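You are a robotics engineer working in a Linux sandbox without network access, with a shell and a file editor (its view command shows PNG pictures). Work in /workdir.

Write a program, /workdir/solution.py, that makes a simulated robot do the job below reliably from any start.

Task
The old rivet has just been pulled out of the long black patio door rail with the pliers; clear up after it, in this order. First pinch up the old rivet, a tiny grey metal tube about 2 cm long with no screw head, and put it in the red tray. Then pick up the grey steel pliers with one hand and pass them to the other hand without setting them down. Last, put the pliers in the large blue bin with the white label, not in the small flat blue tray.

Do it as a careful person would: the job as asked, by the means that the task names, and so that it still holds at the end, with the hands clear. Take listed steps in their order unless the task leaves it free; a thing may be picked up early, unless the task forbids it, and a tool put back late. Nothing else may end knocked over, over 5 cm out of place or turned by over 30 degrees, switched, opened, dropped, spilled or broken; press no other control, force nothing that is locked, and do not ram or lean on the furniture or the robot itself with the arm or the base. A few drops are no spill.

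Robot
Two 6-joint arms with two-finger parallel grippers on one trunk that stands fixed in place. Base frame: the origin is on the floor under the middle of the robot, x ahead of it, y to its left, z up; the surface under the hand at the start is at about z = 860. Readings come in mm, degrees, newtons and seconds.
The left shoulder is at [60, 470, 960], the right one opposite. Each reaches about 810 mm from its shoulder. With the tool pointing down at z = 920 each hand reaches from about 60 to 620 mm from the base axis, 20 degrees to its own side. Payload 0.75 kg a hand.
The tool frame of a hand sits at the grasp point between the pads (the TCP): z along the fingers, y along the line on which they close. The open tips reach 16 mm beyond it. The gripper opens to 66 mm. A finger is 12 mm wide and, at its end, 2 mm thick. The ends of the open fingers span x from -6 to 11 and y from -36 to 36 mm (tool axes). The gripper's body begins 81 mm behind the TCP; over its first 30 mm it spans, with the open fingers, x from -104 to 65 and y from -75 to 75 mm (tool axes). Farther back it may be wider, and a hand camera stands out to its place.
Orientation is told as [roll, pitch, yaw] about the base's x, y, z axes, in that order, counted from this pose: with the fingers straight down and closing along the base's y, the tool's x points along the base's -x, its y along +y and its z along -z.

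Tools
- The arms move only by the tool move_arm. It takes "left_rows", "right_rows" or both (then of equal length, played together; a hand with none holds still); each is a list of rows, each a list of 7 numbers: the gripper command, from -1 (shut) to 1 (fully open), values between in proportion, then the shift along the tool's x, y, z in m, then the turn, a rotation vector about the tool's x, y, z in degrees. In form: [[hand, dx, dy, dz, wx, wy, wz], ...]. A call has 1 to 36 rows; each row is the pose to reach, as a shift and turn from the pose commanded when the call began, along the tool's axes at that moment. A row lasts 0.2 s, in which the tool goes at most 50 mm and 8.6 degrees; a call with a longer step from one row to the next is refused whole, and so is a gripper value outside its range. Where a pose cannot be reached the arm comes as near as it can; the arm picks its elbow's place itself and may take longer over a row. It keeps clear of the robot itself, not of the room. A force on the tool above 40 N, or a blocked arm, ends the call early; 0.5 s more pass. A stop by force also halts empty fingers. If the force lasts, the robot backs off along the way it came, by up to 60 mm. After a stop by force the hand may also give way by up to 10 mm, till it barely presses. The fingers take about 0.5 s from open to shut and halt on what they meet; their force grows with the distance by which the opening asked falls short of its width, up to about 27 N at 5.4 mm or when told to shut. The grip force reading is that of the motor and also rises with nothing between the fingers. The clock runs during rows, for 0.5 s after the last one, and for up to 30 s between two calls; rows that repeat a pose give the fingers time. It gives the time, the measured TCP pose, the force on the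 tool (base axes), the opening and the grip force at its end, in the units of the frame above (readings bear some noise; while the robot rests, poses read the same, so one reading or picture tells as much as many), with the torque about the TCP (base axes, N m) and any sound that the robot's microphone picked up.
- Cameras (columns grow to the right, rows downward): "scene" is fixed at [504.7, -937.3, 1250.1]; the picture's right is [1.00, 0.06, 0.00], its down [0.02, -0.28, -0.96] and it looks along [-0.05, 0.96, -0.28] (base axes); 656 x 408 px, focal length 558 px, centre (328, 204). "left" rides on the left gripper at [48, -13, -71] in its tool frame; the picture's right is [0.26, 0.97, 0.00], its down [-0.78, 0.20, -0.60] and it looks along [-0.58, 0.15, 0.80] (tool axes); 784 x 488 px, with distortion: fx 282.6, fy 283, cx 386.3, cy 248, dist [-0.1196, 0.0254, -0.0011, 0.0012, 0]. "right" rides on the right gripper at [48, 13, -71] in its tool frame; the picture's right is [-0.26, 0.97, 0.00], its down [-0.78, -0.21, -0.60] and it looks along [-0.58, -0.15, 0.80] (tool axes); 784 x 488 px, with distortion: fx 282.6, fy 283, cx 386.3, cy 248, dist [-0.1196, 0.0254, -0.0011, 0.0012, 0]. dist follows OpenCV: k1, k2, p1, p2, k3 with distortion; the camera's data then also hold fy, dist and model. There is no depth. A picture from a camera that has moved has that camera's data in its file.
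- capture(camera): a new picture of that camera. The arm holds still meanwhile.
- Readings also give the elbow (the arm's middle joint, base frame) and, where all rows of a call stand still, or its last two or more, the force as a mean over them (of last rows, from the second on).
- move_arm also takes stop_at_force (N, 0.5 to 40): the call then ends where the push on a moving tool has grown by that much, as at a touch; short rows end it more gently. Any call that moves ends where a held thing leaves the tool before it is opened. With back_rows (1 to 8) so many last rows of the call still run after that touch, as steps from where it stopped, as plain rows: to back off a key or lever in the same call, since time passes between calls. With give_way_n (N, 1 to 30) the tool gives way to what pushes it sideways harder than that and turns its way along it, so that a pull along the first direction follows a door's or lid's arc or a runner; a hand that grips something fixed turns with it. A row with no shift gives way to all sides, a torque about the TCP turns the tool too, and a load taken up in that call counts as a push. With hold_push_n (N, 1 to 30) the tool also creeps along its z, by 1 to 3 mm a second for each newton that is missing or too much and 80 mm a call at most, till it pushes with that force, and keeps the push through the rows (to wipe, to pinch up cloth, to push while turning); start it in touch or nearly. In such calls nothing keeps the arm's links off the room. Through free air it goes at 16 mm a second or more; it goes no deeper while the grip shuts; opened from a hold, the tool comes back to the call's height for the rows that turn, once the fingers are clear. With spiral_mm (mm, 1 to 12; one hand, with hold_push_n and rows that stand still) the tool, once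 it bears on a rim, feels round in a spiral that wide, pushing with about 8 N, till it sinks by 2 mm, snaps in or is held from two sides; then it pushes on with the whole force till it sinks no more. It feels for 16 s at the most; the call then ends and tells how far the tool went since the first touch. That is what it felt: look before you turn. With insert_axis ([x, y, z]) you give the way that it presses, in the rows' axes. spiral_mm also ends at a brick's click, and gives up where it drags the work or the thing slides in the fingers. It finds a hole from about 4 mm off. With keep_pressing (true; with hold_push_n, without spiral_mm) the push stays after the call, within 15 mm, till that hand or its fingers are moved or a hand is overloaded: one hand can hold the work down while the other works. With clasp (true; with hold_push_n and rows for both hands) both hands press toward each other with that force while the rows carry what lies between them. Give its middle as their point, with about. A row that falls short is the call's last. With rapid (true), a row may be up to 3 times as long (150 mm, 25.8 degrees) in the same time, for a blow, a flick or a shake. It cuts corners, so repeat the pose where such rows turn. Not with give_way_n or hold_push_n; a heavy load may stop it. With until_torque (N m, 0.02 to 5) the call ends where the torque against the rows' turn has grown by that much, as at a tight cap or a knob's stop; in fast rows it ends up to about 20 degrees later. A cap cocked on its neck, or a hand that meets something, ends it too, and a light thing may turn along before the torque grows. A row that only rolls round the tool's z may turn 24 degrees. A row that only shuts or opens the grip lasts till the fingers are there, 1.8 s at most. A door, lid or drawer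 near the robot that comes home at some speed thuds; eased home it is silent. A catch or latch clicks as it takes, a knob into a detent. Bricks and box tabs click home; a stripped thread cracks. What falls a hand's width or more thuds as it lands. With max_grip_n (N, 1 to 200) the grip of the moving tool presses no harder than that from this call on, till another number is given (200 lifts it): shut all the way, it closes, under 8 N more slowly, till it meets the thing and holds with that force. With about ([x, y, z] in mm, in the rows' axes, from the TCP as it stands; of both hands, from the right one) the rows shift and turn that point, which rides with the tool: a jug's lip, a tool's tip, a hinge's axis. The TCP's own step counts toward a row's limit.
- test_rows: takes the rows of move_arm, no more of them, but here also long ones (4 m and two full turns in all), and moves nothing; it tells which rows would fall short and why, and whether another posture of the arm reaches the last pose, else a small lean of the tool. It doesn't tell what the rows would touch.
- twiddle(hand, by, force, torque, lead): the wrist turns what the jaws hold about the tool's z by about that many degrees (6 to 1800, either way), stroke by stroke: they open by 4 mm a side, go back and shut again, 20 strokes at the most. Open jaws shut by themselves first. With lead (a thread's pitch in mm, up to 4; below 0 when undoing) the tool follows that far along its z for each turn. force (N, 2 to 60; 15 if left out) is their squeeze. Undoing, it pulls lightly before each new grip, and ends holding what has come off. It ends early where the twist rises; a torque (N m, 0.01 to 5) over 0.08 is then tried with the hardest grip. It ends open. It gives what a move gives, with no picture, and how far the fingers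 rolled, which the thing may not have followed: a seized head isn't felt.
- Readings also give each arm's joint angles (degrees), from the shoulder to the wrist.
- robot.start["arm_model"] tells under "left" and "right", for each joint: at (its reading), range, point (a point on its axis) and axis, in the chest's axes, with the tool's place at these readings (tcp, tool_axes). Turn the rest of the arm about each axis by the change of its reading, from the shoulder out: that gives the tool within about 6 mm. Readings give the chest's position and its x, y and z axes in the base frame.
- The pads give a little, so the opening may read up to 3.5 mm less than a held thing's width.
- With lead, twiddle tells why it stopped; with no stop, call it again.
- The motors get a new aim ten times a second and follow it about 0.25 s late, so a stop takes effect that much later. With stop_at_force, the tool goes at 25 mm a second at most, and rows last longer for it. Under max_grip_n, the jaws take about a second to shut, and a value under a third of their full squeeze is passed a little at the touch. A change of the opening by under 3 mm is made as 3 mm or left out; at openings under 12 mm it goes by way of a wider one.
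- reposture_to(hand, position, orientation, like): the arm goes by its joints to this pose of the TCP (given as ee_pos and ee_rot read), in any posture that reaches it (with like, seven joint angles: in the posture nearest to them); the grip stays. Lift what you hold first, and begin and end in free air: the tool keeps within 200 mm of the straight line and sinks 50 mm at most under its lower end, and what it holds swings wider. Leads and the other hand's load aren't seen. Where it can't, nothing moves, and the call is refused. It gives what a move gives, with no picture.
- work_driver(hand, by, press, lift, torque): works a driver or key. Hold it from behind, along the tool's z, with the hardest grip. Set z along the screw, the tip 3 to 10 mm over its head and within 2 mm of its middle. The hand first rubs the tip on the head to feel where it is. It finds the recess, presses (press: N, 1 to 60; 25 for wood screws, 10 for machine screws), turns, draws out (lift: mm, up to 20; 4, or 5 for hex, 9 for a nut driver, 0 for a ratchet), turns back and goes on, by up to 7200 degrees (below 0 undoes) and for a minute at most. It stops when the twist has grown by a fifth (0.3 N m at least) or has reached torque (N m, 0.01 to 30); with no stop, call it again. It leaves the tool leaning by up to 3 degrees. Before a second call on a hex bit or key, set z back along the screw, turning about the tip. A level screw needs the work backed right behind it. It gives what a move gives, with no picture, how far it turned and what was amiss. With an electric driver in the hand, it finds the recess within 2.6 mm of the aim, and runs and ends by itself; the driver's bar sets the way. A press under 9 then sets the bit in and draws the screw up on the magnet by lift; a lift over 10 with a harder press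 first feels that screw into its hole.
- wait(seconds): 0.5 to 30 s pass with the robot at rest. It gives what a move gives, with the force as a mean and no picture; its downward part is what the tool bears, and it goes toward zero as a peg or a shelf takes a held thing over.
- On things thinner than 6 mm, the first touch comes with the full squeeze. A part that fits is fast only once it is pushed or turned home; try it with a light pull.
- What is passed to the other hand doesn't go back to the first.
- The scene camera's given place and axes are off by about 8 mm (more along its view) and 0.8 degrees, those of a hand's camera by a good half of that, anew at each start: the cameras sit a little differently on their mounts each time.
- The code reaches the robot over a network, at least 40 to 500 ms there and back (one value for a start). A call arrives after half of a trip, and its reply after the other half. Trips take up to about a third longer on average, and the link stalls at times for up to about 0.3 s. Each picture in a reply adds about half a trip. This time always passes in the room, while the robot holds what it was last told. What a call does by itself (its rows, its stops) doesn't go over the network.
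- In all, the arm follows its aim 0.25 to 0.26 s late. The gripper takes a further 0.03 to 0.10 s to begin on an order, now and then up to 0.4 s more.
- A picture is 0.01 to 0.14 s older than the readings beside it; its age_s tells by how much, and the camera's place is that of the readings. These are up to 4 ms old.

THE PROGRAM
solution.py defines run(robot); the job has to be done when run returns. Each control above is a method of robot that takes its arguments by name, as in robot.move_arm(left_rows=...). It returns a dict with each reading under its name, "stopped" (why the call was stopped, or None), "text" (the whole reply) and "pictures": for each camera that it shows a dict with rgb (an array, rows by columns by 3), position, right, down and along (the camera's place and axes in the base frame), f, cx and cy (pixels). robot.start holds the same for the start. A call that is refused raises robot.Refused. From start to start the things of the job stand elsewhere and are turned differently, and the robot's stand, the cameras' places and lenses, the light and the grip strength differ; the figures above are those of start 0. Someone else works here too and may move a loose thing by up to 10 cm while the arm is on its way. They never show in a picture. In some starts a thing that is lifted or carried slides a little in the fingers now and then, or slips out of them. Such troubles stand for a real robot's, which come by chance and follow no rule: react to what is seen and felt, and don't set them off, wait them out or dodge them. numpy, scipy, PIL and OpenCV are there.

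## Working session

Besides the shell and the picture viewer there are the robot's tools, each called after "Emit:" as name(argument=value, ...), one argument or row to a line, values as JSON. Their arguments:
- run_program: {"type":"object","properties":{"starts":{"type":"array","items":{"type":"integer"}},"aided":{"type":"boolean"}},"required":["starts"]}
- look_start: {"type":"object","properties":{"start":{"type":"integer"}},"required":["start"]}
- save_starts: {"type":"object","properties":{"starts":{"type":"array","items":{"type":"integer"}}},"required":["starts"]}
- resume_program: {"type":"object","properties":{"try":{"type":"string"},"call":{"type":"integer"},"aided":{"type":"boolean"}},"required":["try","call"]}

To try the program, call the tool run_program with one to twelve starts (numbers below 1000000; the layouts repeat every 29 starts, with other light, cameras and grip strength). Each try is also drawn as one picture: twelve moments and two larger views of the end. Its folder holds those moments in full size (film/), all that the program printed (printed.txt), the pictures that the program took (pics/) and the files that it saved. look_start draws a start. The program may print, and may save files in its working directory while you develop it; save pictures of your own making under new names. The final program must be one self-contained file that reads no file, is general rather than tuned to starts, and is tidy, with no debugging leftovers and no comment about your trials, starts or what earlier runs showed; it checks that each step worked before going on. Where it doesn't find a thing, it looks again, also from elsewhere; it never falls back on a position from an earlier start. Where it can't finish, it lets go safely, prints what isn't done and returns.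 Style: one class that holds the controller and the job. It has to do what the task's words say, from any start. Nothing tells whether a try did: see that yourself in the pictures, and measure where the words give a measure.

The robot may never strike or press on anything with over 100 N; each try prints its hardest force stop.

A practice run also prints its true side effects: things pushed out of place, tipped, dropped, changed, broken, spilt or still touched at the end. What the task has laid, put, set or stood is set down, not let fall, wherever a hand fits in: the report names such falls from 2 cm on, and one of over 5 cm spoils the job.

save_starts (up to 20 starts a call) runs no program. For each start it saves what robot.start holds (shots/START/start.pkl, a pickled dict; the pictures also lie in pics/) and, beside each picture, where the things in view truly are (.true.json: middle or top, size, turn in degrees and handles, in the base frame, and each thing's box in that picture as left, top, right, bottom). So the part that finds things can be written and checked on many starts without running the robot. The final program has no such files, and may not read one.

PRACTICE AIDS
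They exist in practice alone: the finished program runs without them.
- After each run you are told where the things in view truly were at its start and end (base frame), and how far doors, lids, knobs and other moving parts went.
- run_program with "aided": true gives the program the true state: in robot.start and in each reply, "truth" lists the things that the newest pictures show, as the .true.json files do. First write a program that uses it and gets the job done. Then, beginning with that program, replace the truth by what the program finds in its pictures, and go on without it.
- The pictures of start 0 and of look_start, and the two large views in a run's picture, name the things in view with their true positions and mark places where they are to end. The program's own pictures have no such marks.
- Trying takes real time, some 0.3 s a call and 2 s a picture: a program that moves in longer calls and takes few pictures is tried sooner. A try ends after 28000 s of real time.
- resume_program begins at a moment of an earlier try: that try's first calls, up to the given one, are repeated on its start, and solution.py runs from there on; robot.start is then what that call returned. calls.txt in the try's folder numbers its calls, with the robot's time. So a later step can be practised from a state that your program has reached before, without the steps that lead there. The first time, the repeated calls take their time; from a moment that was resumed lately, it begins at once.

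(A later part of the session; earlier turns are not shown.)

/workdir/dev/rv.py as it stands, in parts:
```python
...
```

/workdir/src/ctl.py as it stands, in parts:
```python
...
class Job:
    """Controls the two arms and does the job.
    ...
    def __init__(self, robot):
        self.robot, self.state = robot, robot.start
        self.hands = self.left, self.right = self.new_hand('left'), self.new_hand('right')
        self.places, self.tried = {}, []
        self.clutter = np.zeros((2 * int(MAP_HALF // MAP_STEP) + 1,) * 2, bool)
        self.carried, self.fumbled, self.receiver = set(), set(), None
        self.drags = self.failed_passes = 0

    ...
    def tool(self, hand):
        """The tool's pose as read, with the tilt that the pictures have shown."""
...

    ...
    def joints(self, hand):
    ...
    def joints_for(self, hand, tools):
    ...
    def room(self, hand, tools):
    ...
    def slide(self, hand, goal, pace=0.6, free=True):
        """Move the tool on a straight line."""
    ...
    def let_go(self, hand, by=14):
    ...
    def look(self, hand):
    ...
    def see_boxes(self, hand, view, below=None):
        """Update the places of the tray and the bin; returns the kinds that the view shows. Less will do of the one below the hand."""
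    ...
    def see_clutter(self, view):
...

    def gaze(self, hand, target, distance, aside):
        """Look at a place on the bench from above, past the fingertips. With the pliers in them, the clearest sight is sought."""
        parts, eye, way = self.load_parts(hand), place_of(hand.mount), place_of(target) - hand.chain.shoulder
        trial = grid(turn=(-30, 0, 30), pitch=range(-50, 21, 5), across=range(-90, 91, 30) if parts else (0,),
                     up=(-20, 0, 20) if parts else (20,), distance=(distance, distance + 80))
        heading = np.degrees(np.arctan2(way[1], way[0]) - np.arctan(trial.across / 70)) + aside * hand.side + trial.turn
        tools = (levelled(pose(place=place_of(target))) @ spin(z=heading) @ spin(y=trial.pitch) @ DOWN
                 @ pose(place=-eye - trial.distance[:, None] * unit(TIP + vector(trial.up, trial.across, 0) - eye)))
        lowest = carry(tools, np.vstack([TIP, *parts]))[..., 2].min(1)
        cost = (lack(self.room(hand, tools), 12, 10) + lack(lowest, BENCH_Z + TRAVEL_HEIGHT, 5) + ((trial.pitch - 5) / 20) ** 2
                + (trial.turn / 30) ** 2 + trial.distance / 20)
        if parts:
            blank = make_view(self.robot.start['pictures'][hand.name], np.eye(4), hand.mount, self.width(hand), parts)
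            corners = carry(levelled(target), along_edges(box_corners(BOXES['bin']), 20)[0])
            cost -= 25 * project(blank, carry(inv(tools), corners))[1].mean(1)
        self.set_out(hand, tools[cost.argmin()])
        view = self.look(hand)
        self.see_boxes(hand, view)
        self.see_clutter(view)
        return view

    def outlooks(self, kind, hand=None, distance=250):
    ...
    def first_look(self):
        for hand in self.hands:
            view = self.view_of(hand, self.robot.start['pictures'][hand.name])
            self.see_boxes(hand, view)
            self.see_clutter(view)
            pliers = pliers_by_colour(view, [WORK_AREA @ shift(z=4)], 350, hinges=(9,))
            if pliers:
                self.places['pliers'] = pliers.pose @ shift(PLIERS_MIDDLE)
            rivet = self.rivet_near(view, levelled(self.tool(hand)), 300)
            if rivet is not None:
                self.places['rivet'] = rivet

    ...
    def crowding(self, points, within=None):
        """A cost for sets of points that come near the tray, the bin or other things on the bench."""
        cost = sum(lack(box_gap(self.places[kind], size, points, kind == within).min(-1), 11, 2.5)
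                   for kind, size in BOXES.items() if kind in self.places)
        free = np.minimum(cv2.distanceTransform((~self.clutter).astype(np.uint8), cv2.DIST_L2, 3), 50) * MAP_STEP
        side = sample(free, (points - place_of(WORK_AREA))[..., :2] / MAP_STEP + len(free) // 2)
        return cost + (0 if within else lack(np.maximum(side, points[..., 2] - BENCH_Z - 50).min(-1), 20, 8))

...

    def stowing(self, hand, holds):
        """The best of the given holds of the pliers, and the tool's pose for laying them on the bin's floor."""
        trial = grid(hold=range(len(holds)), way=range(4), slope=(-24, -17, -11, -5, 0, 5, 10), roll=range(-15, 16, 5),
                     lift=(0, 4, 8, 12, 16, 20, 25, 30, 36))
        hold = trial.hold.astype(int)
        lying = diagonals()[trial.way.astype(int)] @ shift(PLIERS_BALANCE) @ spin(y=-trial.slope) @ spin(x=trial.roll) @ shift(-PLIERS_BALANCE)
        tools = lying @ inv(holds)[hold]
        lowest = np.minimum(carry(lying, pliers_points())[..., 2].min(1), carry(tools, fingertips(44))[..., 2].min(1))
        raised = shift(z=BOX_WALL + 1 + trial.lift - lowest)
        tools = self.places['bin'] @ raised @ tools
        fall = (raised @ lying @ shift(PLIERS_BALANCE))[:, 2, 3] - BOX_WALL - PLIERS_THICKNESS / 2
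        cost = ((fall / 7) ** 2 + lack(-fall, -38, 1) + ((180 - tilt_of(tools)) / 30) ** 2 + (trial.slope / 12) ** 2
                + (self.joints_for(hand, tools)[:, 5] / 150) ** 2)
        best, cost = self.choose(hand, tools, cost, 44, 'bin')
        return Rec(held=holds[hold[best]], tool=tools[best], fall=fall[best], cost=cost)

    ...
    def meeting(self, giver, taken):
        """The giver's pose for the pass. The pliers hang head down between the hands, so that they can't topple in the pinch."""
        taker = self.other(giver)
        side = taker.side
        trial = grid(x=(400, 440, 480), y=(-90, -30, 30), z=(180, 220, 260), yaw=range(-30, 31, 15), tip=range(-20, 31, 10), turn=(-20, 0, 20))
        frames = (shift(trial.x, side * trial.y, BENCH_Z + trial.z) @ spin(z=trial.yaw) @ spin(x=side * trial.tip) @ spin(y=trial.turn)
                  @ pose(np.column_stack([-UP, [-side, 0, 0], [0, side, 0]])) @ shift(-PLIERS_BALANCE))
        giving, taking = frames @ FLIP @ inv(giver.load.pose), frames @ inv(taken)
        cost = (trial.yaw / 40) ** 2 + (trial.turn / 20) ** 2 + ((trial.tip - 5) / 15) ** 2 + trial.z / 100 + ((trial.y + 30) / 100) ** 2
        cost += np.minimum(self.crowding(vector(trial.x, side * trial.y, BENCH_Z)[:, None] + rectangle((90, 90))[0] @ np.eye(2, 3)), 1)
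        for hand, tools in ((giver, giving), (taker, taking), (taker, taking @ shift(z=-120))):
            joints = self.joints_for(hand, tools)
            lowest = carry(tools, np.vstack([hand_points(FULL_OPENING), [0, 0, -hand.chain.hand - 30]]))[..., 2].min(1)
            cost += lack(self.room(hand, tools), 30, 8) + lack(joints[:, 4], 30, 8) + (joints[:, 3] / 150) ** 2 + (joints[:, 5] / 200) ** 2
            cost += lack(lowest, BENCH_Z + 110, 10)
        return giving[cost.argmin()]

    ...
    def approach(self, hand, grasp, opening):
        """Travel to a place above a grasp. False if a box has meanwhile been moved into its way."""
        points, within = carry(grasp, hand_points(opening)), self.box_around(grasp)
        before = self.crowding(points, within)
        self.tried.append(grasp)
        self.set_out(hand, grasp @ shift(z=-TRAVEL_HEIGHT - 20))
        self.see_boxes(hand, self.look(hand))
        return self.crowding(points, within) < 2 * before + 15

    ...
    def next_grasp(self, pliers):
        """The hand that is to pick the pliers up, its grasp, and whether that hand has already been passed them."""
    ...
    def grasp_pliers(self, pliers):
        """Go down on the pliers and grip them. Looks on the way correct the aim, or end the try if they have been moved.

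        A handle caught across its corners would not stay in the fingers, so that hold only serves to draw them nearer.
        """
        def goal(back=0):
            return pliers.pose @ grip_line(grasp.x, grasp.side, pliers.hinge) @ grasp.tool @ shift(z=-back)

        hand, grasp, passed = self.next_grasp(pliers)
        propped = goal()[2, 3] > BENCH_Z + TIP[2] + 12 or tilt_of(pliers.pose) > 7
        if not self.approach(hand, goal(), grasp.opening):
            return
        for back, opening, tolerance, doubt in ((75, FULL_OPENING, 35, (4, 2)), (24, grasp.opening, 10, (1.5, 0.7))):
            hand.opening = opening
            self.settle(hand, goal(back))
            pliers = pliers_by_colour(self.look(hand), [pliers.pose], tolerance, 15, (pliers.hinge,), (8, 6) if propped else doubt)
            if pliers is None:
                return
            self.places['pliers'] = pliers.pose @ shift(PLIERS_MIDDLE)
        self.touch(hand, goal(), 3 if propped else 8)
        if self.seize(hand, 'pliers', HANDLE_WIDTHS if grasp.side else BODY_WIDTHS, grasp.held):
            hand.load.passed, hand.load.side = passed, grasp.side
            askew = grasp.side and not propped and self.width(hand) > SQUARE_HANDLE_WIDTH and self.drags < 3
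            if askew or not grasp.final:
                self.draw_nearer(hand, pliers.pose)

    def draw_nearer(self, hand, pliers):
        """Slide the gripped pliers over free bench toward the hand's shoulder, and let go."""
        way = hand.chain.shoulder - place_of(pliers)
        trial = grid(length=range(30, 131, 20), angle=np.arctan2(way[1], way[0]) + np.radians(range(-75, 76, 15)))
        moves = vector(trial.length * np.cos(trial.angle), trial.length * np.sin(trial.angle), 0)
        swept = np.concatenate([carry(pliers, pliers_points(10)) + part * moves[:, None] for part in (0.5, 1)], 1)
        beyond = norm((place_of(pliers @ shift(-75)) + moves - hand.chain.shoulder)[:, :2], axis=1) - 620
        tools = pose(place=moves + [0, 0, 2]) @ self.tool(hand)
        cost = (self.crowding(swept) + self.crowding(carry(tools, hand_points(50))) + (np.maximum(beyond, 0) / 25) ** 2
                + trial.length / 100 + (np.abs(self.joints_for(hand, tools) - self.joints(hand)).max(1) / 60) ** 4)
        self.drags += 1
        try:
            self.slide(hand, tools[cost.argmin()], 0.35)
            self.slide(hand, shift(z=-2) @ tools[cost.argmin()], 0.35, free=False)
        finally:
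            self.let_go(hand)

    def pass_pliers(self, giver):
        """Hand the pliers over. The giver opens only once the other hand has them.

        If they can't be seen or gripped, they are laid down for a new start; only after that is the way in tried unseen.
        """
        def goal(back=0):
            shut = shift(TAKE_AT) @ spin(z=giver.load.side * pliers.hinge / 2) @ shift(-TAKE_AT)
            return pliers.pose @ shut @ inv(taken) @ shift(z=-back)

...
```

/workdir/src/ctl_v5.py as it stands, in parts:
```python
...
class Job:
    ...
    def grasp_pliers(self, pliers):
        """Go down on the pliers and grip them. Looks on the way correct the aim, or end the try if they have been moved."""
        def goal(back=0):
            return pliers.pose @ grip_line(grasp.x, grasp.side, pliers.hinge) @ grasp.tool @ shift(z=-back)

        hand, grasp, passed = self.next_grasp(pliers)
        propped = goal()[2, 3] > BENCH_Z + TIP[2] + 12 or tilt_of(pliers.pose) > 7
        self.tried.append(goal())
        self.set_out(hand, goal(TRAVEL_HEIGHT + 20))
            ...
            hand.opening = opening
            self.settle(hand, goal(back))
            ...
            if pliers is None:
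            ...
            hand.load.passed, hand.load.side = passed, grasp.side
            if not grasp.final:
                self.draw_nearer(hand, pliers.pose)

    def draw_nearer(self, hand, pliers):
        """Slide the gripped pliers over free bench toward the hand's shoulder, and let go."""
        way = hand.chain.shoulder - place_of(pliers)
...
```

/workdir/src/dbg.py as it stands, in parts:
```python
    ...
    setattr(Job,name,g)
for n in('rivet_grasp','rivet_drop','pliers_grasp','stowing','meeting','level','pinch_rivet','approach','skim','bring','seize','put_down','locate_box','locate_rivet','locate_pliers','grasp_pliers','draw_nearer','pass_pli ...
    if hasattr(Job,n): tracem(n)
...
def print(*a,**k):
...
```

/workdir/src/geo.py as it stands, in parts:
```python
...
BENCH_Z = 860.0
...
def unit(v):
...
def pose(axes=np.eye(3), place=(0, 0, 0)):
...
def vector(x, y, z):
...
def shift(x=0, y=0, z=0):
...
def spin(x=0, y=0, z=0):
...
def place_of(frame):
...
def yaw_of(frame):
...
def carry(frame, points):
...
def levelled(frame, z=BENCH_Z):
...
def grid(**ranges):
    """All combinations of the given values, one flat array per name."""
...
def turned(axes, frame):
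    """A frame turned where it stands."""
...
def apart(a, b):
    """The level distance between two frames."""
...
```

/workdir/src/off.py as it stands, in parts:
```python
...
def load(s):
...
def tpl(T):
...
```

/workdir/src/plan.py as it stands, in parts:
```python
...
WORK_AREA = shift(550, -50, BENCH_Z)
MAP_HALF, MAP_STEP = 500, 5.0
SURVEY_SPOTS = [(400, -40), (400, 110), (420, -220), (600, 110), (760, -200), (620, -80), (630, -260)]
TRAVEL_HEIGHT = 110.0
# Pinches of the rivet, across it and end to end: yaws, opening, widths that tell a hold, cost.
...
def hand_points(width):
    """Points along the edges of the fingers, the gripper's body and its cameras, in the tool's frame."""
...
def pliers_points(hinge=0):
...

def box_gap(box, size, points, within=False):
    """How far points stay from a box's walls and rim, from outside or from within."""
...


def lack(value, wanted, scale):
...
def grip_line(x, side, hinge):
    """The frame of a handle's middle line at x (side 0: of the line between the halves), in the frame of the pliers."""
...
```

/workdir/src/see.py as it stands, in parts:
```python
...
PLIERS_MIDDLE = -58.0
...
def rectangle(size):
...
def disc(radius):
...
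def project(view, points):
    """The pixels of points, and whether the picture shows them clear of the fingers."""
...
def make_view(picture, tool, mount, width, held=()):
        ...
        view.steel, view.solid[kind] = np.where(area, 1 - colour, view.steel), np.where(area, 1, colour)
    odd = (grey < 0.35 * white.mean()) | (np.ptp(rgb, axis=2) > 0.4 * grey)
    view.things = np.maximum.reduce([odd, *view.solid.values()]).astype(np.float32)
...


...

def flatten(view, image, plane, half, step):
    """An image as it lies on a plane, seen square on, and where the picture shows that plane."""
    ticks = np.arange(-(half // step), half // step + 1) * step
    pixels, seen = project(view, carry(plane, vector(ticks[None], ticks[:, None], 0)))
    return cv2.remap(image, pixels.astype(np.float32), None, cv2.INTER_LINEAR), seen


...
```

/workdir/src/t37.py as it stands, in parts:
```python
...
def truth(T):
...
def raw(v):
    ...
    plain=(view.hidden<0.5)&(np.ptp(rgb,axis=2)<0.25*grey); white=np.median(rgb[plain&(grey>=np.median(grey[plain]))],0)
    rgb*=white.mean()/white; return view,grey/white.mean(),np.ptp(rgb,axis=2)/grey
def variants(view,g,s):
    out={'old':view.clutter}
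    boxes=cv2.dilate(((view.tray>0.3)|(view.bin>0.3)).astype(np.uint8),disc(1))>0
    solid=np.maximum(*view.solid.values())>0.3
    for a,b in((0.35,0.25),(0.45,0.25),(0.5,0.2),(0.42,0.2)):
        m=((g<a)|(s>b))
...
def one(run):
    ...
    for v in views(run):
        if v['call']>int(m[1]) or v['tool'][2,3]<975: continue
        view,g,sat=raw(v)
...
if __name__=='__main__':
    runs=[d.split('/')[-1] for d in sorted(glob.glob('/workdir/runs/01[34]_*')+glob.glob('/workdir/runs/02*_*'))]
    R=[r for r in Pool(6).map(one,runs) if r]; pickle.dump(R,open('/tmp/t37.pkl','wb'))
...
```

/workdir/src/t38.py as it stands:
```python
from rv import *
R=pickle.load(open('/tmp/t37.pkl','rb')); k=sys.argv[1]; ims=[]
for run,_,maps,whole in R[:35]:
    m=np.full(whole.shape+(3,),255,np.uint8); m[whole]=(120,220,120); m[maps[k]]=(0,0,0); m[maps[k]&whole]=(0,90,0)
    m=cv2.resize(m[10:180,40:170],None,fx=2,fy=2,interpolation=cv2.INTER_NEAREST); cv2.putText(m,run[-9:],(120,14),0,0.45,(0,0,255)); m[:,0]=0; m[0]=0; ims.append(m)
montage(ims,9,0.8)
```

View /workdir/src/m.png

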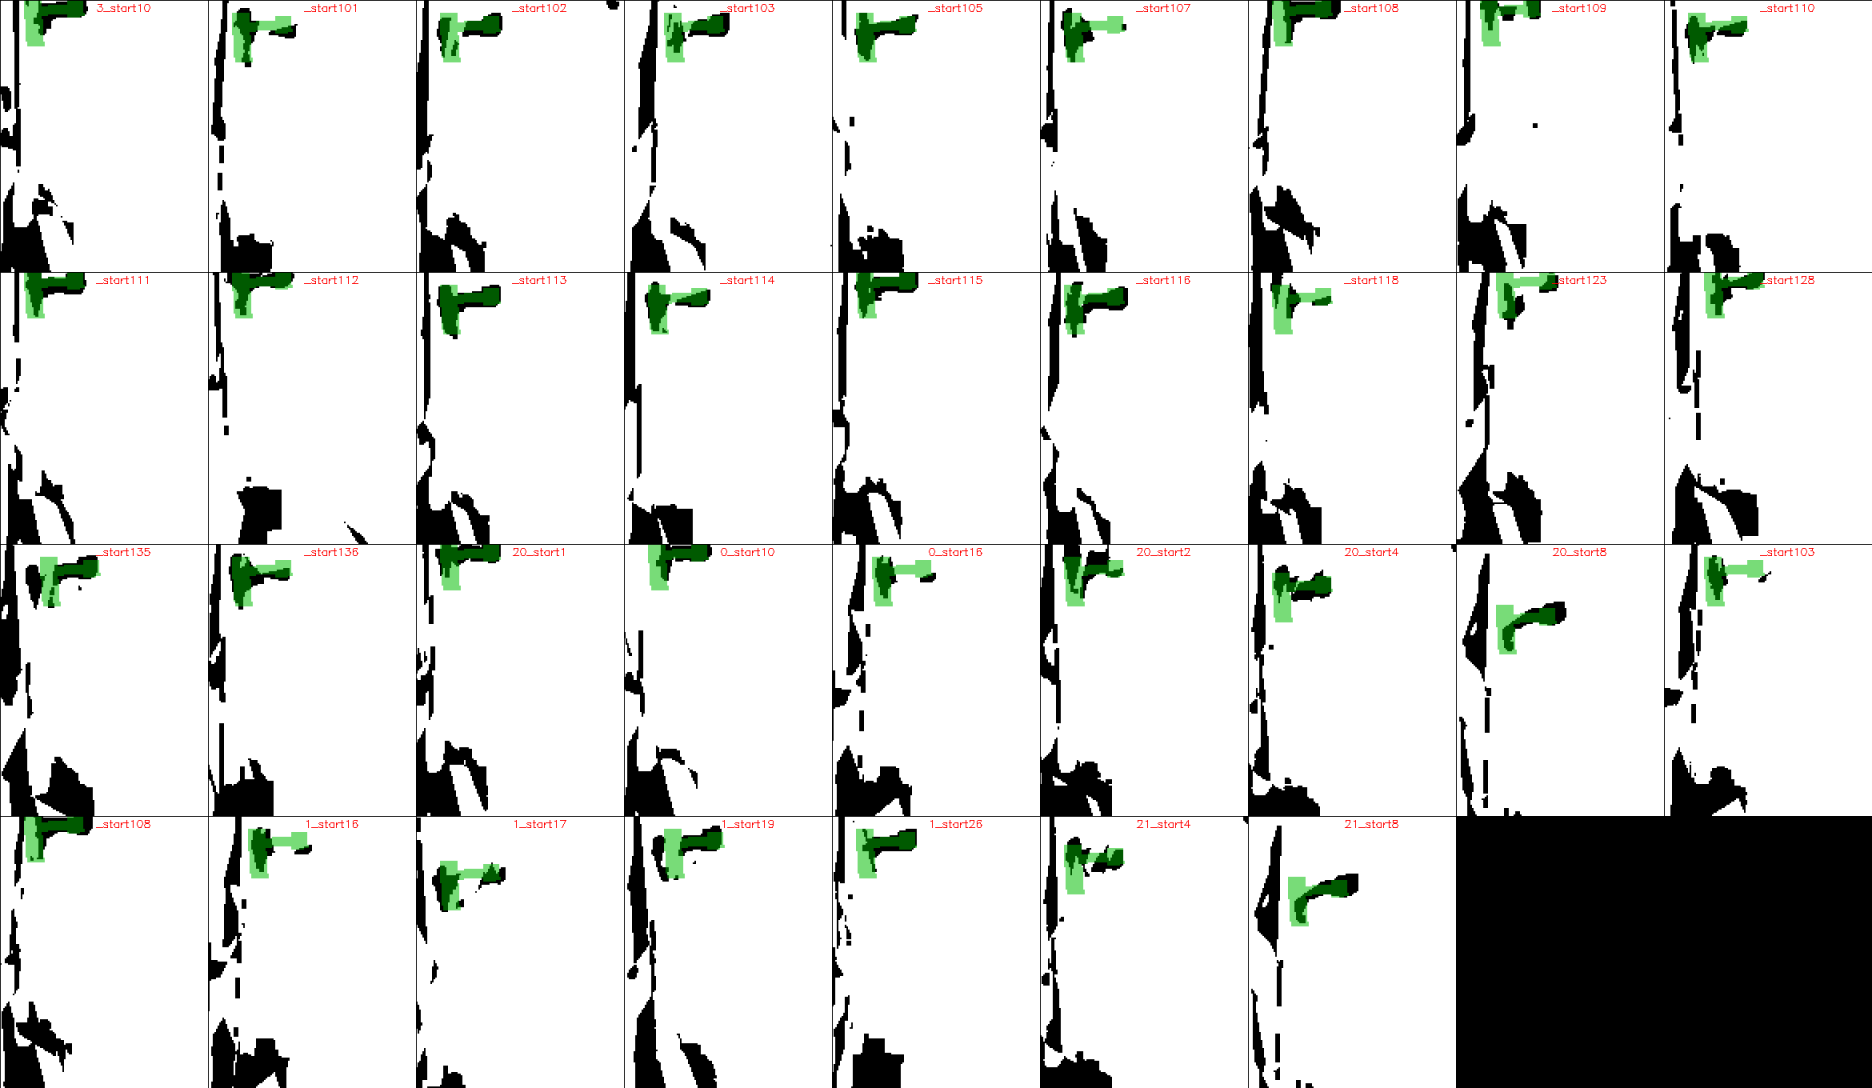

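```bash
cd /workdir/src && cp ctl.py ctl_v6.py && cp see.py see_v6.py && python3 - <<'EOF'
import re
s=open('see.py').read()
old=s[s.index("    odd = (grey < 0.35"):s.index("    return view\n\n\ndef peer_into")]
new='''    dark, vivid, boxes = grey / white.mean(), np.ptp(rgb, axis=2) / grey, np.maximum(*view.solid.values())
    view.things = np.maximum((dark < 0.35) | (vivid > 0.4), boxes).astype(np.float32)
    view.clutter = cv2.morphologyEx((((dark < 0.45) | (vivid > 0.25)) & (boxes < 0.3)).astype(np.float32), cv2.MORPH_CLOSE, disc(4))
'''
s=s.replace(old,new).replace("dark, vivid, boxes","shade, vivid, boxes").replace("(dark < ","(shade < ")
open('see.py','w').write(s)

s=open('ctl.py').read()
s=s.replace("BENCH_Z - 50).min(-1), 20, 8))","BENCH_Z - 50).min(-1), 20, 4))")
old=s[s.index("    def draw_nearer"):s.index("    def pass_pliers")]
new='''    def drag(self, hand, pliers):
        """The tool's pose after sliding and turning gripped pliers over free bench, so that their handles are easier to reach."""
        start = self.tool(hand)
        held = inv(start) @ pliers
        points = np.vstack([hand_points(50), carry(held, pliers_points(10))])
        trial = grid(x=range(-120, 41, 20), y=range(-120, 121, 20), turn=range(-60, 61, 15))
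        cost = np.hypot(trial.x, trial.y) / 100 + (trial.turn / 50) ** 2
        for part in (0.25, 0.5, 0.75, 1):
            tools = shift(part * trial.x, part * trial.y, 2) @ turned(spin(z=part * trial.turn)[:, :3, :3], start)
            cost += self.crowding(carry(tools, points)) + lack(self.room(hand, tools), min(self.room(hand, start), 0), 3)
        handles = tools @ held @ shift(-75)
        cost += lack(620, apart(handles, pose(place=hand.chain.shoulder)), 25) + lack(apart(handles, pliers @ shift(-75)), 30, 10)
        cost += self.crowding(carry(handles, level_rectangle(70, 130))) / 8
        return tools[(cost + (np.abs(self.joints_for(hand, tools) - self.joints(hand)).max(1) / 90) ** 6).argmin()]

    def draw_nearer(self, hand, pliers):
        goal = self.drag(hand, pliers)
        self.drags += 1
        try:
            self.slide(hand, goal, 0.35)
            self.slide(hand, shift(z=-2) @ goal, 0.35, free=False)
        finally:
            self.let_go(hand)

'''
s=s.replace(old,new)
# move drag to the planning section
d=s[s.index("    def drag("):s.index("    def draw_nearer")]
s=s.replace(d,'').replace("    def stowing(self",d+"    def stowing(self")
s=s.replace("vector(trial.x, side * trial.y, BENCH_Z)[:, None] + rectangle((90, 90))[0] @ np.eye(2, 3)","carry(shift(trial.x, side * trial.y, BENCH_Z), level_rectangle(90, 90))")
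s=s.replace('''        propped = goal()[2, 3]''','''        if not grasp.final:
            way = unit((hand.chain.shoulder - place_of(pliers.pose)) * [1, 1, 0])
            self.gaze(hand, pose(place=110 * way) @ pliers.pose, 290, 0)
            self.unmap(pliers)
        propped = goal()[2, 3]''')
s=s.replace('''                self.places['pliers'] = pliers.pose @ shift(PLIERS_MIDDLE)
                return pliers
''','''                self.places['pliers'] = pliers.pose @ shift(PLIERS_MIDDLE)
                self.unmap(pliers)
                return pliers
''')
s=s.replace('''    def gaze(self''','''    def unmap(self, pliers):
        """Take the pliers themselves off the map of clutter."""
        ticks = (np.arange(len(self.clutter)) - len(self.clutter) // 2) * MAP_STEP
        cells = carry(inv(pliers.pose @ shift(PLIERS_MIDDLE)) @ WORK_AREA, vector(ticks[None], ticks[:, None], 0))
        self.clutter &= (np.abs(cells[..., :2]) > [110, 30]).any(-1)

    def gaze(self''')
open('ctl.py','w').write(s)
s=open('plan.py').read()
s=s.replace('''def box_gap(''','''def level_rectangle(length, width):
    return vector(np.array([-1, 0, 1])[:, None] * length / 2, np.array([-1, 0, 1]) * width / 2, 0).reshape(-1, 3)


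def box_gap(''')
open('plan.py','w').write(s)
EOF
cat > t39.py <<'EOF'
# offline: drags until a final grasp, with the true driver as clutter
from off import load,tpl
from ctl import *
from t37 import truth,P
import sys,time
np.set_printoptions(precision=0,suppress=True,linewidth=220)
for s in map(int,sys.argv[1:]):
    st,T=load(s)
    class R: start=st; Refused=RuntimeError
    j=Job(R()); near,whole=truth(T)
    if whole is not None: j.clutter=cv2.dilate(whole.astype(np.uint8),disc(2))>0
    for k,n in(('tray','red scrap tray'),('bin','blue roller bin')): j.places[k]=shift(*T[n]['centre'][:2],860)@spin(z=T[n]['yaw'])
    p=Rec(pose=tpl(T),hinge=11); out=f'{s} {"" if whole is not None else "nodriver"}'
    for n in range(5):
        h,g,_=j.next_grasp(p); tool=p.pose@grip_line(g.x,g.side,p.hinge)@g.tool
        out+=f' | {place_of(p.pose)[:2]} {yaw_of(p.pose):.0f} {h.name[0]} x{g.x:.0f} s{g.side:.0f} c{g.cost:.1f} cr{j.crowding(carry(tool,hand_points(g.opening))):.1f}'
        if g.final: break
        j.tried.append(tool); j.tool=lambda hand:tool; j.joints=lambda hand:j.joints_for(hand,tool)
        t0=time.time(); goal=j.drag(h,p.pose); out+=f' q6 {j.joints(h)[5]:.0f}>{j.joints_for(h,goal)[5]:.0f} ({time.time()-t0:.1f}s)'
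        p=Rec(pose=levelled(goal@inv(tool)@p.pose,864),hinge=0)
    print(out)
EOF
python3 t39.py $(seq 0 28)
```

```text
0  | [ 556. -315.] -170 r x-76 s1 c0.5 cr0.0
1  | [ 665. -326.] -94 r x-92 s-1 c2.0 cr0.0
2  | [ 621. -137.] 63 r x-76 s1 c0.0 cr0.0
3  | [ 674. -257.] 108 r x-76 s1 c1.9 cr0.0
4  | [ 627. -130.] 134 r x-100 s1 c9.6 cr0.0 q6 -95>-72 (0.3s) | [ 591. -164.] 119 r x-76 s1 c0.6 cr0.0
5  | [ 582. -125.] 98 r x-76 s1 c0.1 cr0.0
6  | [ 595. -164.] 71 r x-76 s1 c0.0 cr0.0
7  | [ 675. -342.] 4 r x-76 s-1 c0.0 cr0.0
8  | [ 651. -206.] -167 r x-76 s1 c4.3 cr0.0
9  | [ 658. -281.] -102 r x-76 s-1 c2.2 cr0.0
10  | [ 666. -328.] -102 r x-76 s-1 c1.8 cr0.0
11  | [ 567. -130.] 160 r x-76 s1 c1.6 cr0.0
12  | [ 629. -353.] 176 r x-76 s1 c1.2 cr0.0
13 nodriver | [ 627. -287.] 126 r x-76 s1 c0.6 cr0.0
14  | [ 619. -341.] 136 r x-76 s1 c0.5 cr0.0
15  | [ 672. -284.] -40 r x-76 s-1 c0.1 cr0.0
16  | [ 685. -228.] 124 r x-100 s1 c10.5 cr0.0 q6 -99>-91 (0.3s) | [ 605. -228.] 124 r x-76 s1 c0.6 cr0.0
17  | [634. -68.] 129 r x-120 s1 c13.0 cr0.0 q6 -93>-64 (0.3s) | [ 584. -102.] 114 r x-76 s1 c1.1 cr0.0
18  | [ 653. -257.] 6 r x-76 s-1 c0.0 cr0.0
19  | [ 649. -127.] -154 r x-10 s0 c8.6 cr0.0 q6 8>69 (0.3s) | [ 528. -106.] 176 r x-76 s1 c1.4 cr0.0
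20  | [ 521. -252.] 168 r x-76 s1 c0.3 cr0.0
21  | [ 684. -334.] -118 r x-76 s-1 c3.0 cr0.0
22  | [ 551. -326.] 107 r x-76 s1 c0.1 cr0.0
23  | [ 612. -216.] 180 r x-76 s1 c1.8 cr0.0
24  | [ 561. -343.] -160 r x-76 s-1 c0.5 cr0.0
25  | [ 535. -193.] 138 r x-76 s1 c0.2 cr0.0
26  | [ 680. -293.] -114 r x-76 s-1 c3.4 cr0.0
27  | [ 611. -106.] 116 r x-76 s1 c1.7 cr0.0
28  | [ 615. -381.] -172 r x-76 s1 c1.1 cr0.0
```

```bash
cd /workdir/src && sed -i 's/^for s in map(int,sys.argv\[1:\]):/for spec in sys.argv[1:]:\n    s,*d=map(int,spec.split(",")); d=d or (0,0,0)/; s/p=Rec(pose=tpl(T),hinge=11)/p=Rec(pose=shift(d[0],d[1])@tpl(T)@spin(z=d[2]),hinge=11)/' t39.py && python3 t39.py 8,5,2,3 8,15,5,8 8,40,0,0 8,0,60,0 8,-40,0,30 4,-40,0,0 4,50,0,0 17,40,40,0 17,-50,0,0 16,60,0,0 16,-60,-100,0 19,60,0,0 19,-80,0,0 21,70,0,0 26,60,40,0 9,80,0,0 28,-60,0,0 24,-60,0,0 20,-50,-40,0 11,-60,0,0 3,80,30,0
```

```text
8  | [ 656. -204.] -164 r x-76 s1 c6.1 cr0.0
8  | [ 666. -201.] -158 r x-36 s0 c8.7 cr0.0 q6 4>82 (0.3s) | [ 591. -173.] 142 r x-76 s1 c2.2 cr0.6
8  | [ 691. -206.] -167 r x-10 s0 c8.6 cr0.0 q6 15>80 (0.3s) | [ 592. -144.] 148 r x-76 s1 c2.3 cr0.2
8  | [ 651. -146.] -167 r x10 s0 c8.2 cr0.0 q6 -159>-107 (0.3s) | [ 609. -181.] 148 r x-76 s1 c2.3 cr0.3
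8  | [ 611. -206.] -136 r x-76 s-1 c2.3 cr0.0
4  | [ 587. -130.] 134 r x-76 s1 c1.5 cr0.0
4  | [ 677. -130.] 134 r x-100 s1 c14.4 cr0.0 q6 -100>-94 (0.3s) | [ 597. -190.] 134 r x-76 s1 c1.0 cr0.0
17  | [674. -28.] 129 r x-120 s1 c2266.0 cr0.0 q6 102>131 (0.3s) | [ 635. -144.] 100 r x-84 s1 c1.1 cr0.0
17  | [584. -68.] 129 r x-76 s1 c8.6 cr0.0
16  | [ 745. -228.] 124 r x-120 s1 c109.2 cr0.0 q6 85>104 (0.3s) | [ 596. -199.] 140 r x-76 s1 c1.0 cr0.0
16  | [ 625. -328.] 124 r x-76 s1 c0.3 cr0.0
19  | [ 709. -127.] -154 r x10 s0 c49.1 cr15.6 q6 -169>-113 (0.3s) | [590. -59.] 176 r x10 s0 c10.0 cr0.2 q6 -119>-100 (0.3s) | [490. -99.] 176 r x-76 s1 c0.7 cr0.0
19  | [ 569. -127.] -154 r x-76 s1 c2.0 cr0.0
21  | [ 754. -334.] -118 r x-80 s-1 c29.4 cr0.0 q6 -65>-112 (0.3s) | [ 634. -394.] -118 r x-76 s-1 c0.7 cr0.0
26  | [ 740. -253.] -114 r x-80 s-1 c103.0 cr0.0 q6 121>76 (0.3s) | [ 620. -313.] -114 r x-76 s-1 c0.9 cr0.0
9  | [ 738. -281.] -102 r x-100 s-1 c20.0 cr0.0 q6 -69>-59 (0.3s) | [ 633. -363.] -118 r x-76 s-1 c0.9 cr0.0
28  | [ 555. -381.] -172 r x-76 s1 c0.5 cr0.0
24  | [ 501. -343.] -160 r x-76 s-1 c0.4 cr0.0
20  | [ 471. -292.] 168 r x-76 s1 c0.3 cr0.0
11  | [ 507. -130.] 160 r x-76 s1 c0.3 cr0.0
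3  | [ 754. -227.] 108 r x-80 s1 c139.9 cr0.0 q6 -101>-126 (0.3s) | [ 634. -227.] 108 r x-76 s1 c0.8 cr0.0
```

```bash
cd /workdir/src && python3 - <<'EOF'
s=open('ctl.py').read()
d=s[s.index("    def unmap("):s.index("    def gaze(")]
s=s.replace(d,'').replace("            self.unmap(pliers)\n        propped","        propped").replace("                self.unmap(pliers)\n","")
s=s.replace('''        free = np.minimum(cv2.distanceTransform((~self.clutter).astype(np.uint8), cv2.DIST_L2, 3), 50) * MAP_STEP
''','''        empty = ~self.clutter
        if 'pliers' in self.places:
            empty |= (np.abs(carry(inv(self.places['pliers']), MAP_CELLS)[..., :2]) < [110, 30]).all(-1)
        free = np.minimum(cv2.distanceTransform(empty.astype(np.uint8), cv2.DIST_L2, 3), 50) * MAP_STEP
''')
s=s.replace("self.clutter = np.zeros((2 * int(MAP_HALF // MAP_STEP) + 1,) * 2, bool)","self.clutter = np.zeros(MAP_CELLS.shape[:2], bool)")
s=s.replace('''        self.see_boxes(hand, self.look(hand))
        return self.crowding(points, within)''','''        self.look_around(hand)
        return self.crowding(points, within)''')
s=s.replace('''        view = self.look(hand)
        self.see_boxes(hand, view)
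        self.see_clutter(view)
        return view
''','''        return self.look_around(hand)
''')
s=s.replace('''    def gaze(self''','''    def look_around(self, hand):
        view = self.look(hand)
        self.see_boxes(hand, view)
        self.see_clutter(view)
        return view

    def gaze(self''')
s=s.replace("False if a box has meanwhile been moved into its way.","False if something turns out to be in its way.")
open('ctl.py','w').write(s)
s=open('see.py').read()
s=s.replace('''    ticks = np.arange(-(half // step), half // step + 1) * step
    pixels, seen = project(view, carry(plane, vector(ticks[None], ticks[:, None], 0)))
''','''    pixels, seen = project(view, cells_of(plane, half, step))
''').replace('''def flatten(''','''def cells_of(plane, half, step):
    ticks = np.arange(-(half // step), half // step + 1) * step
    return carry(plane, vector(ticks[None], ticks[:, None], 0))


def flatten(''')
open('see.py','w').write(s)
s=open('plan.py').read()
s=s.replace("MAP_HALF, MAP_STEP = 500, 5.0\n","MAP_HALF, MAP_STEP = 500, 5.0\nMAP_CELLS = cells_of(WORK_AREA, MAP_HALF, MAP_STEP)\n")
open('plan.py','w').write(s)
s=open('t37.py').read()
s=s.replace("v['call']>int(m[1]) or","v['call']>int(m[1])+4 or").replace("for a,b in((0.35,0.25),(0.45,0.25),(0.5,0.2),(0.42,0.2)):","for a,b in():").replace("glob.glob('/workdir/runs/01[34]_*')","glob.glob('/workdir/runs/01[5689]_*')")
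open('t37.py','w').write(s)
EOF
python3 t37.py; python3 t38.py old
```

```text
multiprocessing.pool.RemoteTraceback: 
"""
Traceback (most recent call last):
  File "/workdir/src/t37.py", line 31, in one
    txt=open(f'/workdir/runs/{run}/log.txt').read(); m=re.search(r'\[(\d+)\] >> grasp_pliers',txt)
        ~~~~^^^^^^^^^^^^^^^^^^^^^^^^^^^^^^^^
FileNotFoundError: [Errno 2] No such file or directory: '/workdir/runs/018_start5/log.txt'
"""

The above exception was the direct cause of the following exception:

Traceback (most recent call last):
  File "/workdir/src/t37.py", line 46, in <module>
    R=[r for r in Pool(6).map(one,runs) if r]; pickle.dump(R,open('/tmp/t37.pkl','wb'))
                  ~~~~~~~~~~~^^^^^^^^^^
FileNotFoundError: [Errno 2] No such file or directory: '/workdir/runs/018_start5/log.txt'
```

View /workdir/src/m.png

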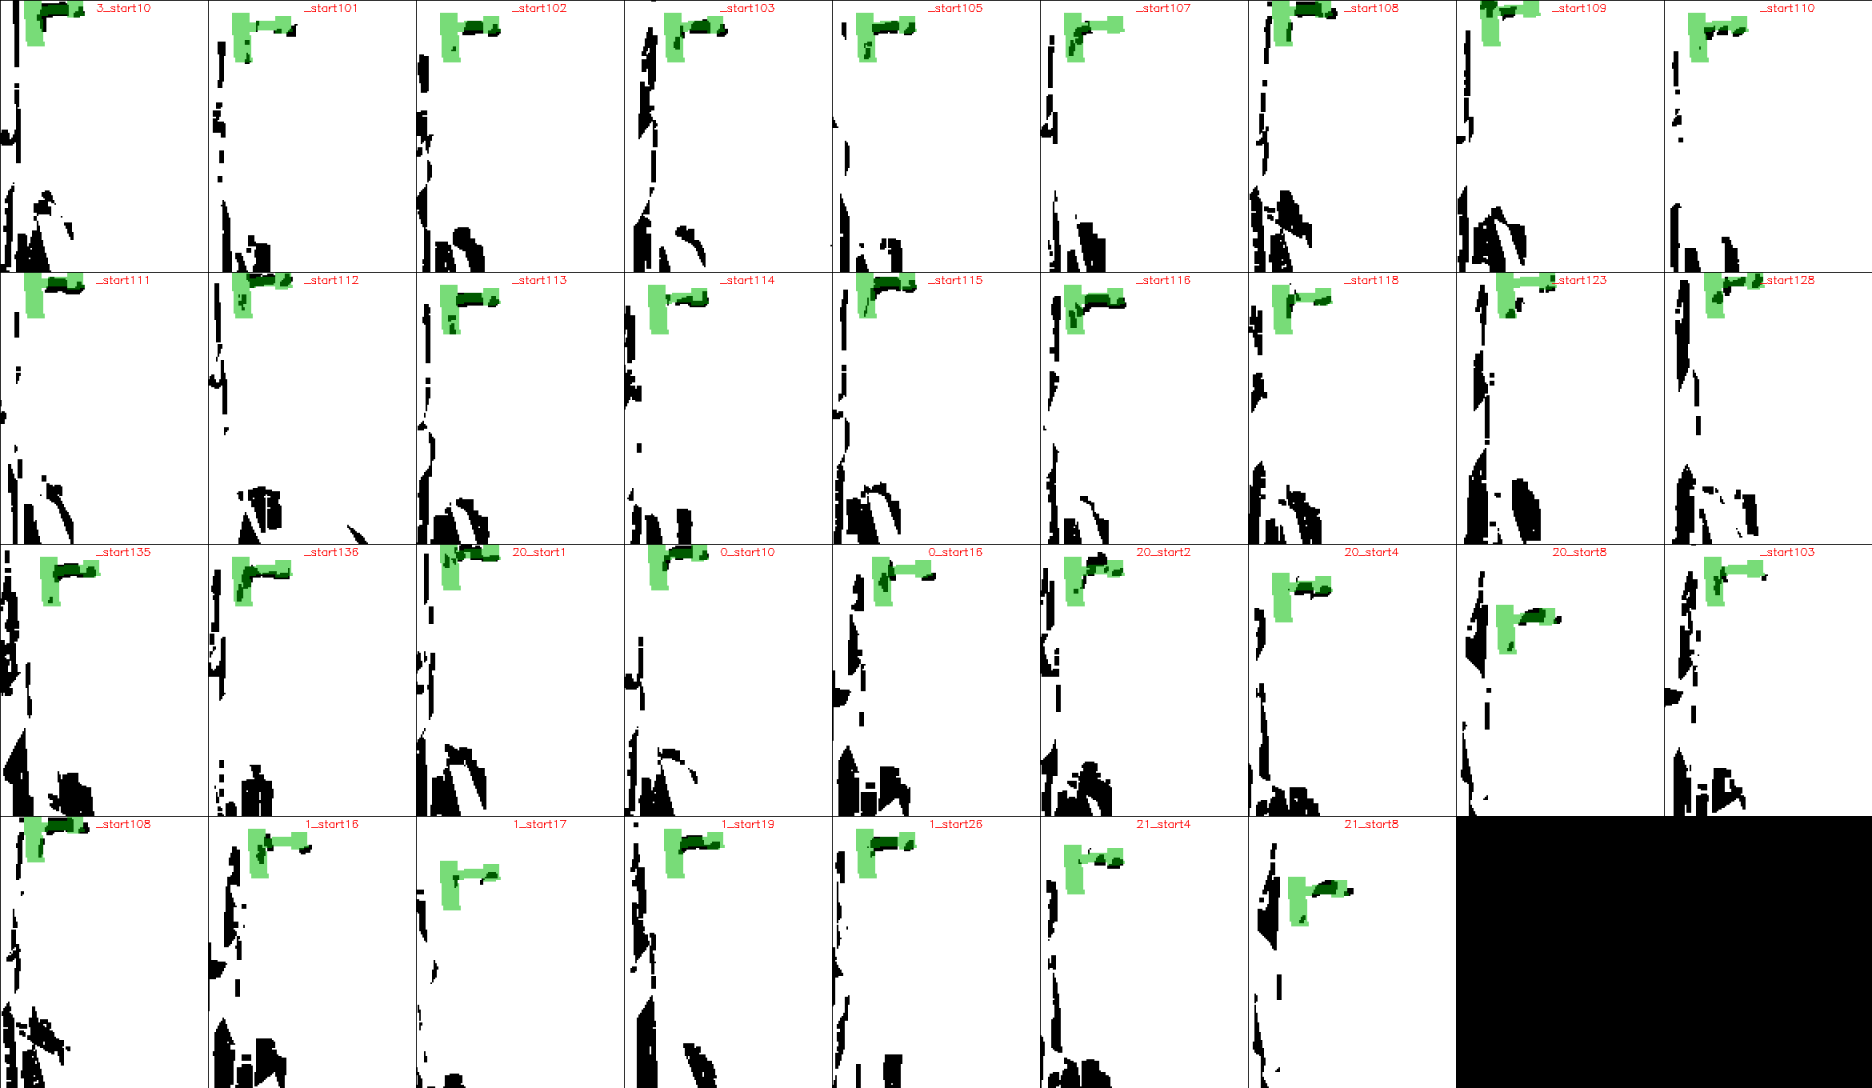

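```bash
cd /workdir/src && sed -i 's/01\[5689\]_/01[569]_/' t37.py && python3 t37.py; python3 t38.py old
```

```text
old          miss  21  99  18  99  16  29  16  99   7  10  14  40  14  16   5  21  57  26   5  10  57   5  58  40  14   0  14   5
             fals 196  60  15 366 110  96   3 338 271  54 455   1 157 317 222 119 113 150   1  46 111 256 114   2  97  81   4  18
                   11  14   5   6  11  14   5   6   9   0  12  17   3   7   1  10  16   2   4   8 103 108  16  17  19  26   4   8
```

View /workdir/src/m.png

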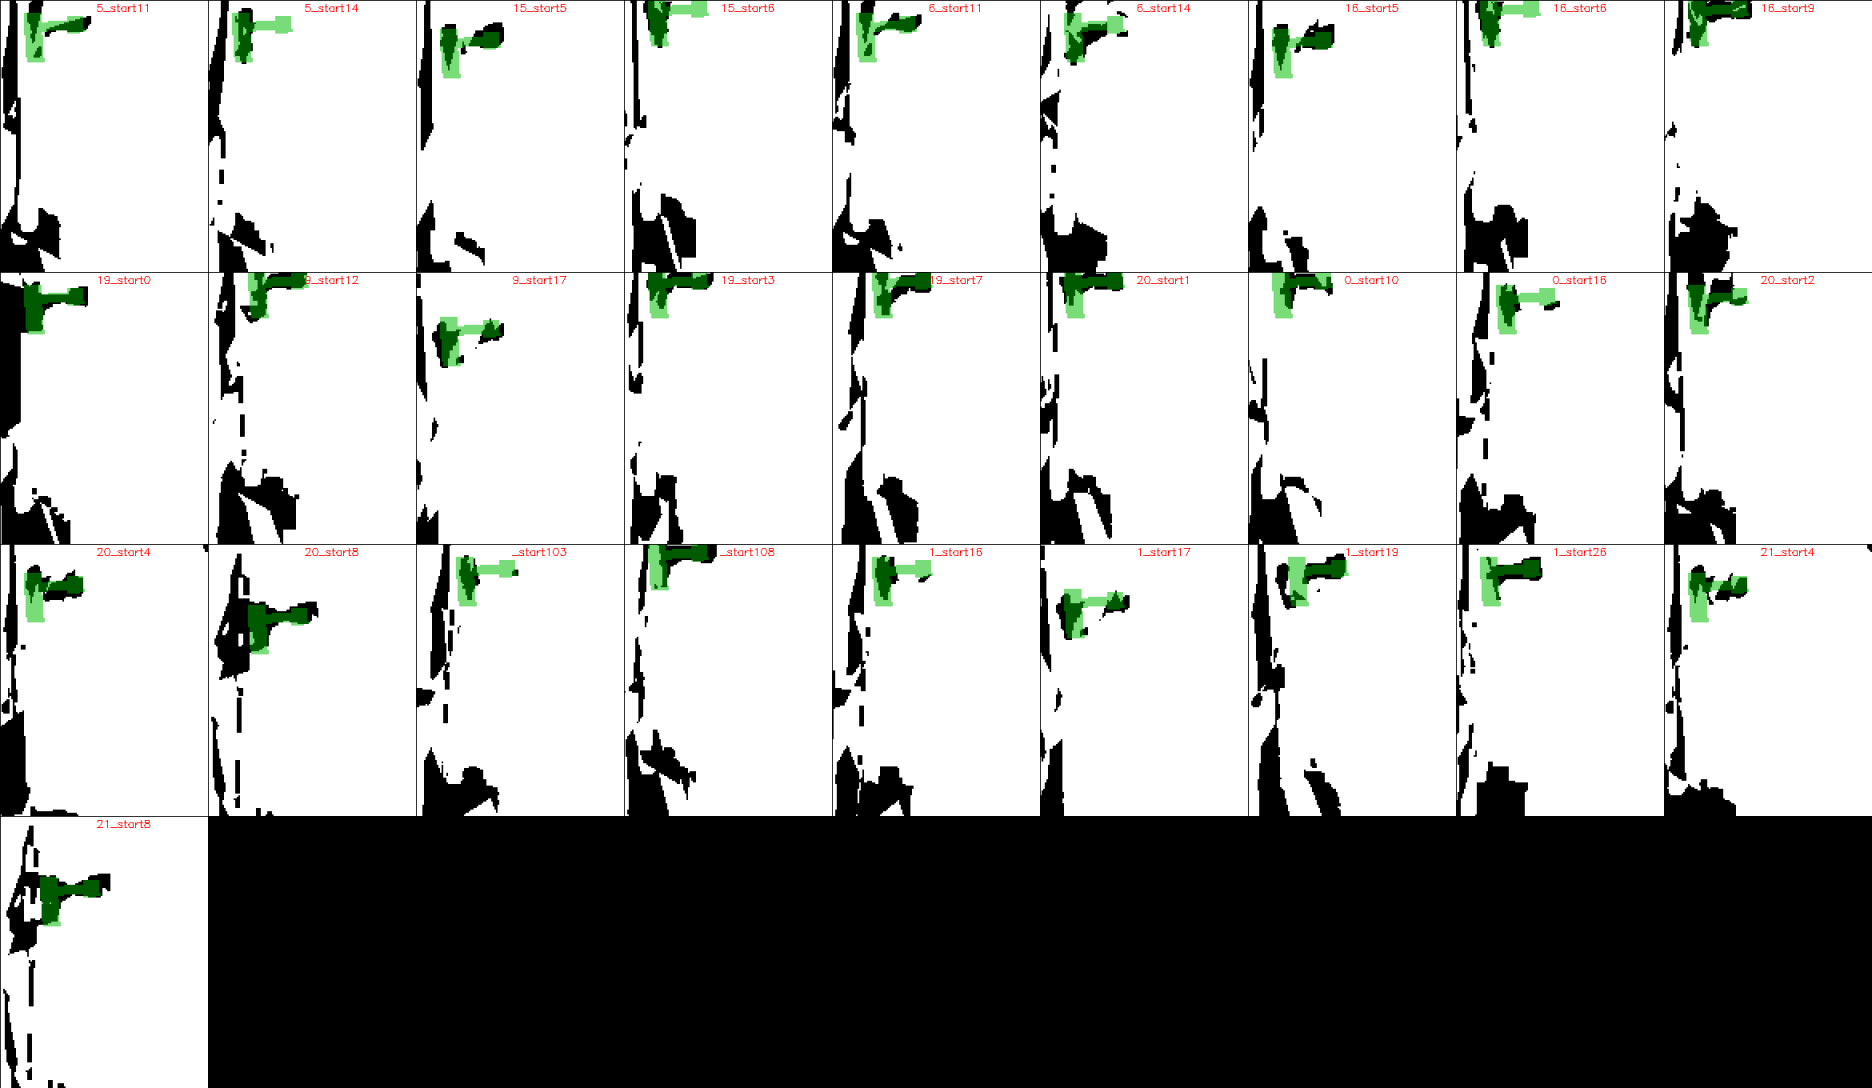

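```bash
cd /workdir/src && sed -i "s/'draw_nearer',/'draw_nearer','drag','gaze',/" dbg.py && python3 build.py geo.py see.py plan.py ctl.py dbg.py && python3 -c "
import ast;ast.parse(open('/workdir/solution.py').read())" && python3 fake.py 8 19 2>&1 | tail -3
```

```text
8 r final -76.0 1.0 p/r [-40.  -8.] c4.3 | fall 6 c1.3 lean -4 | meet [ 480.  -23. 1079.] tilt 10 [  35.   43.   77.  154.   86. -124.] [ 35.  33.  65.  89.  55. -96.] room 36 46
19 r DRAG -10.0 0.0 p/r [-35.   0.] c8.6 | fall 9 c2.2 lean -8 | meet [ 480.  -37. 1079.] tilt 10 [  30.   38.   85.  127.   81. -132.] [  36.   40.   71.  122.   65. -123.] room 59 55
```

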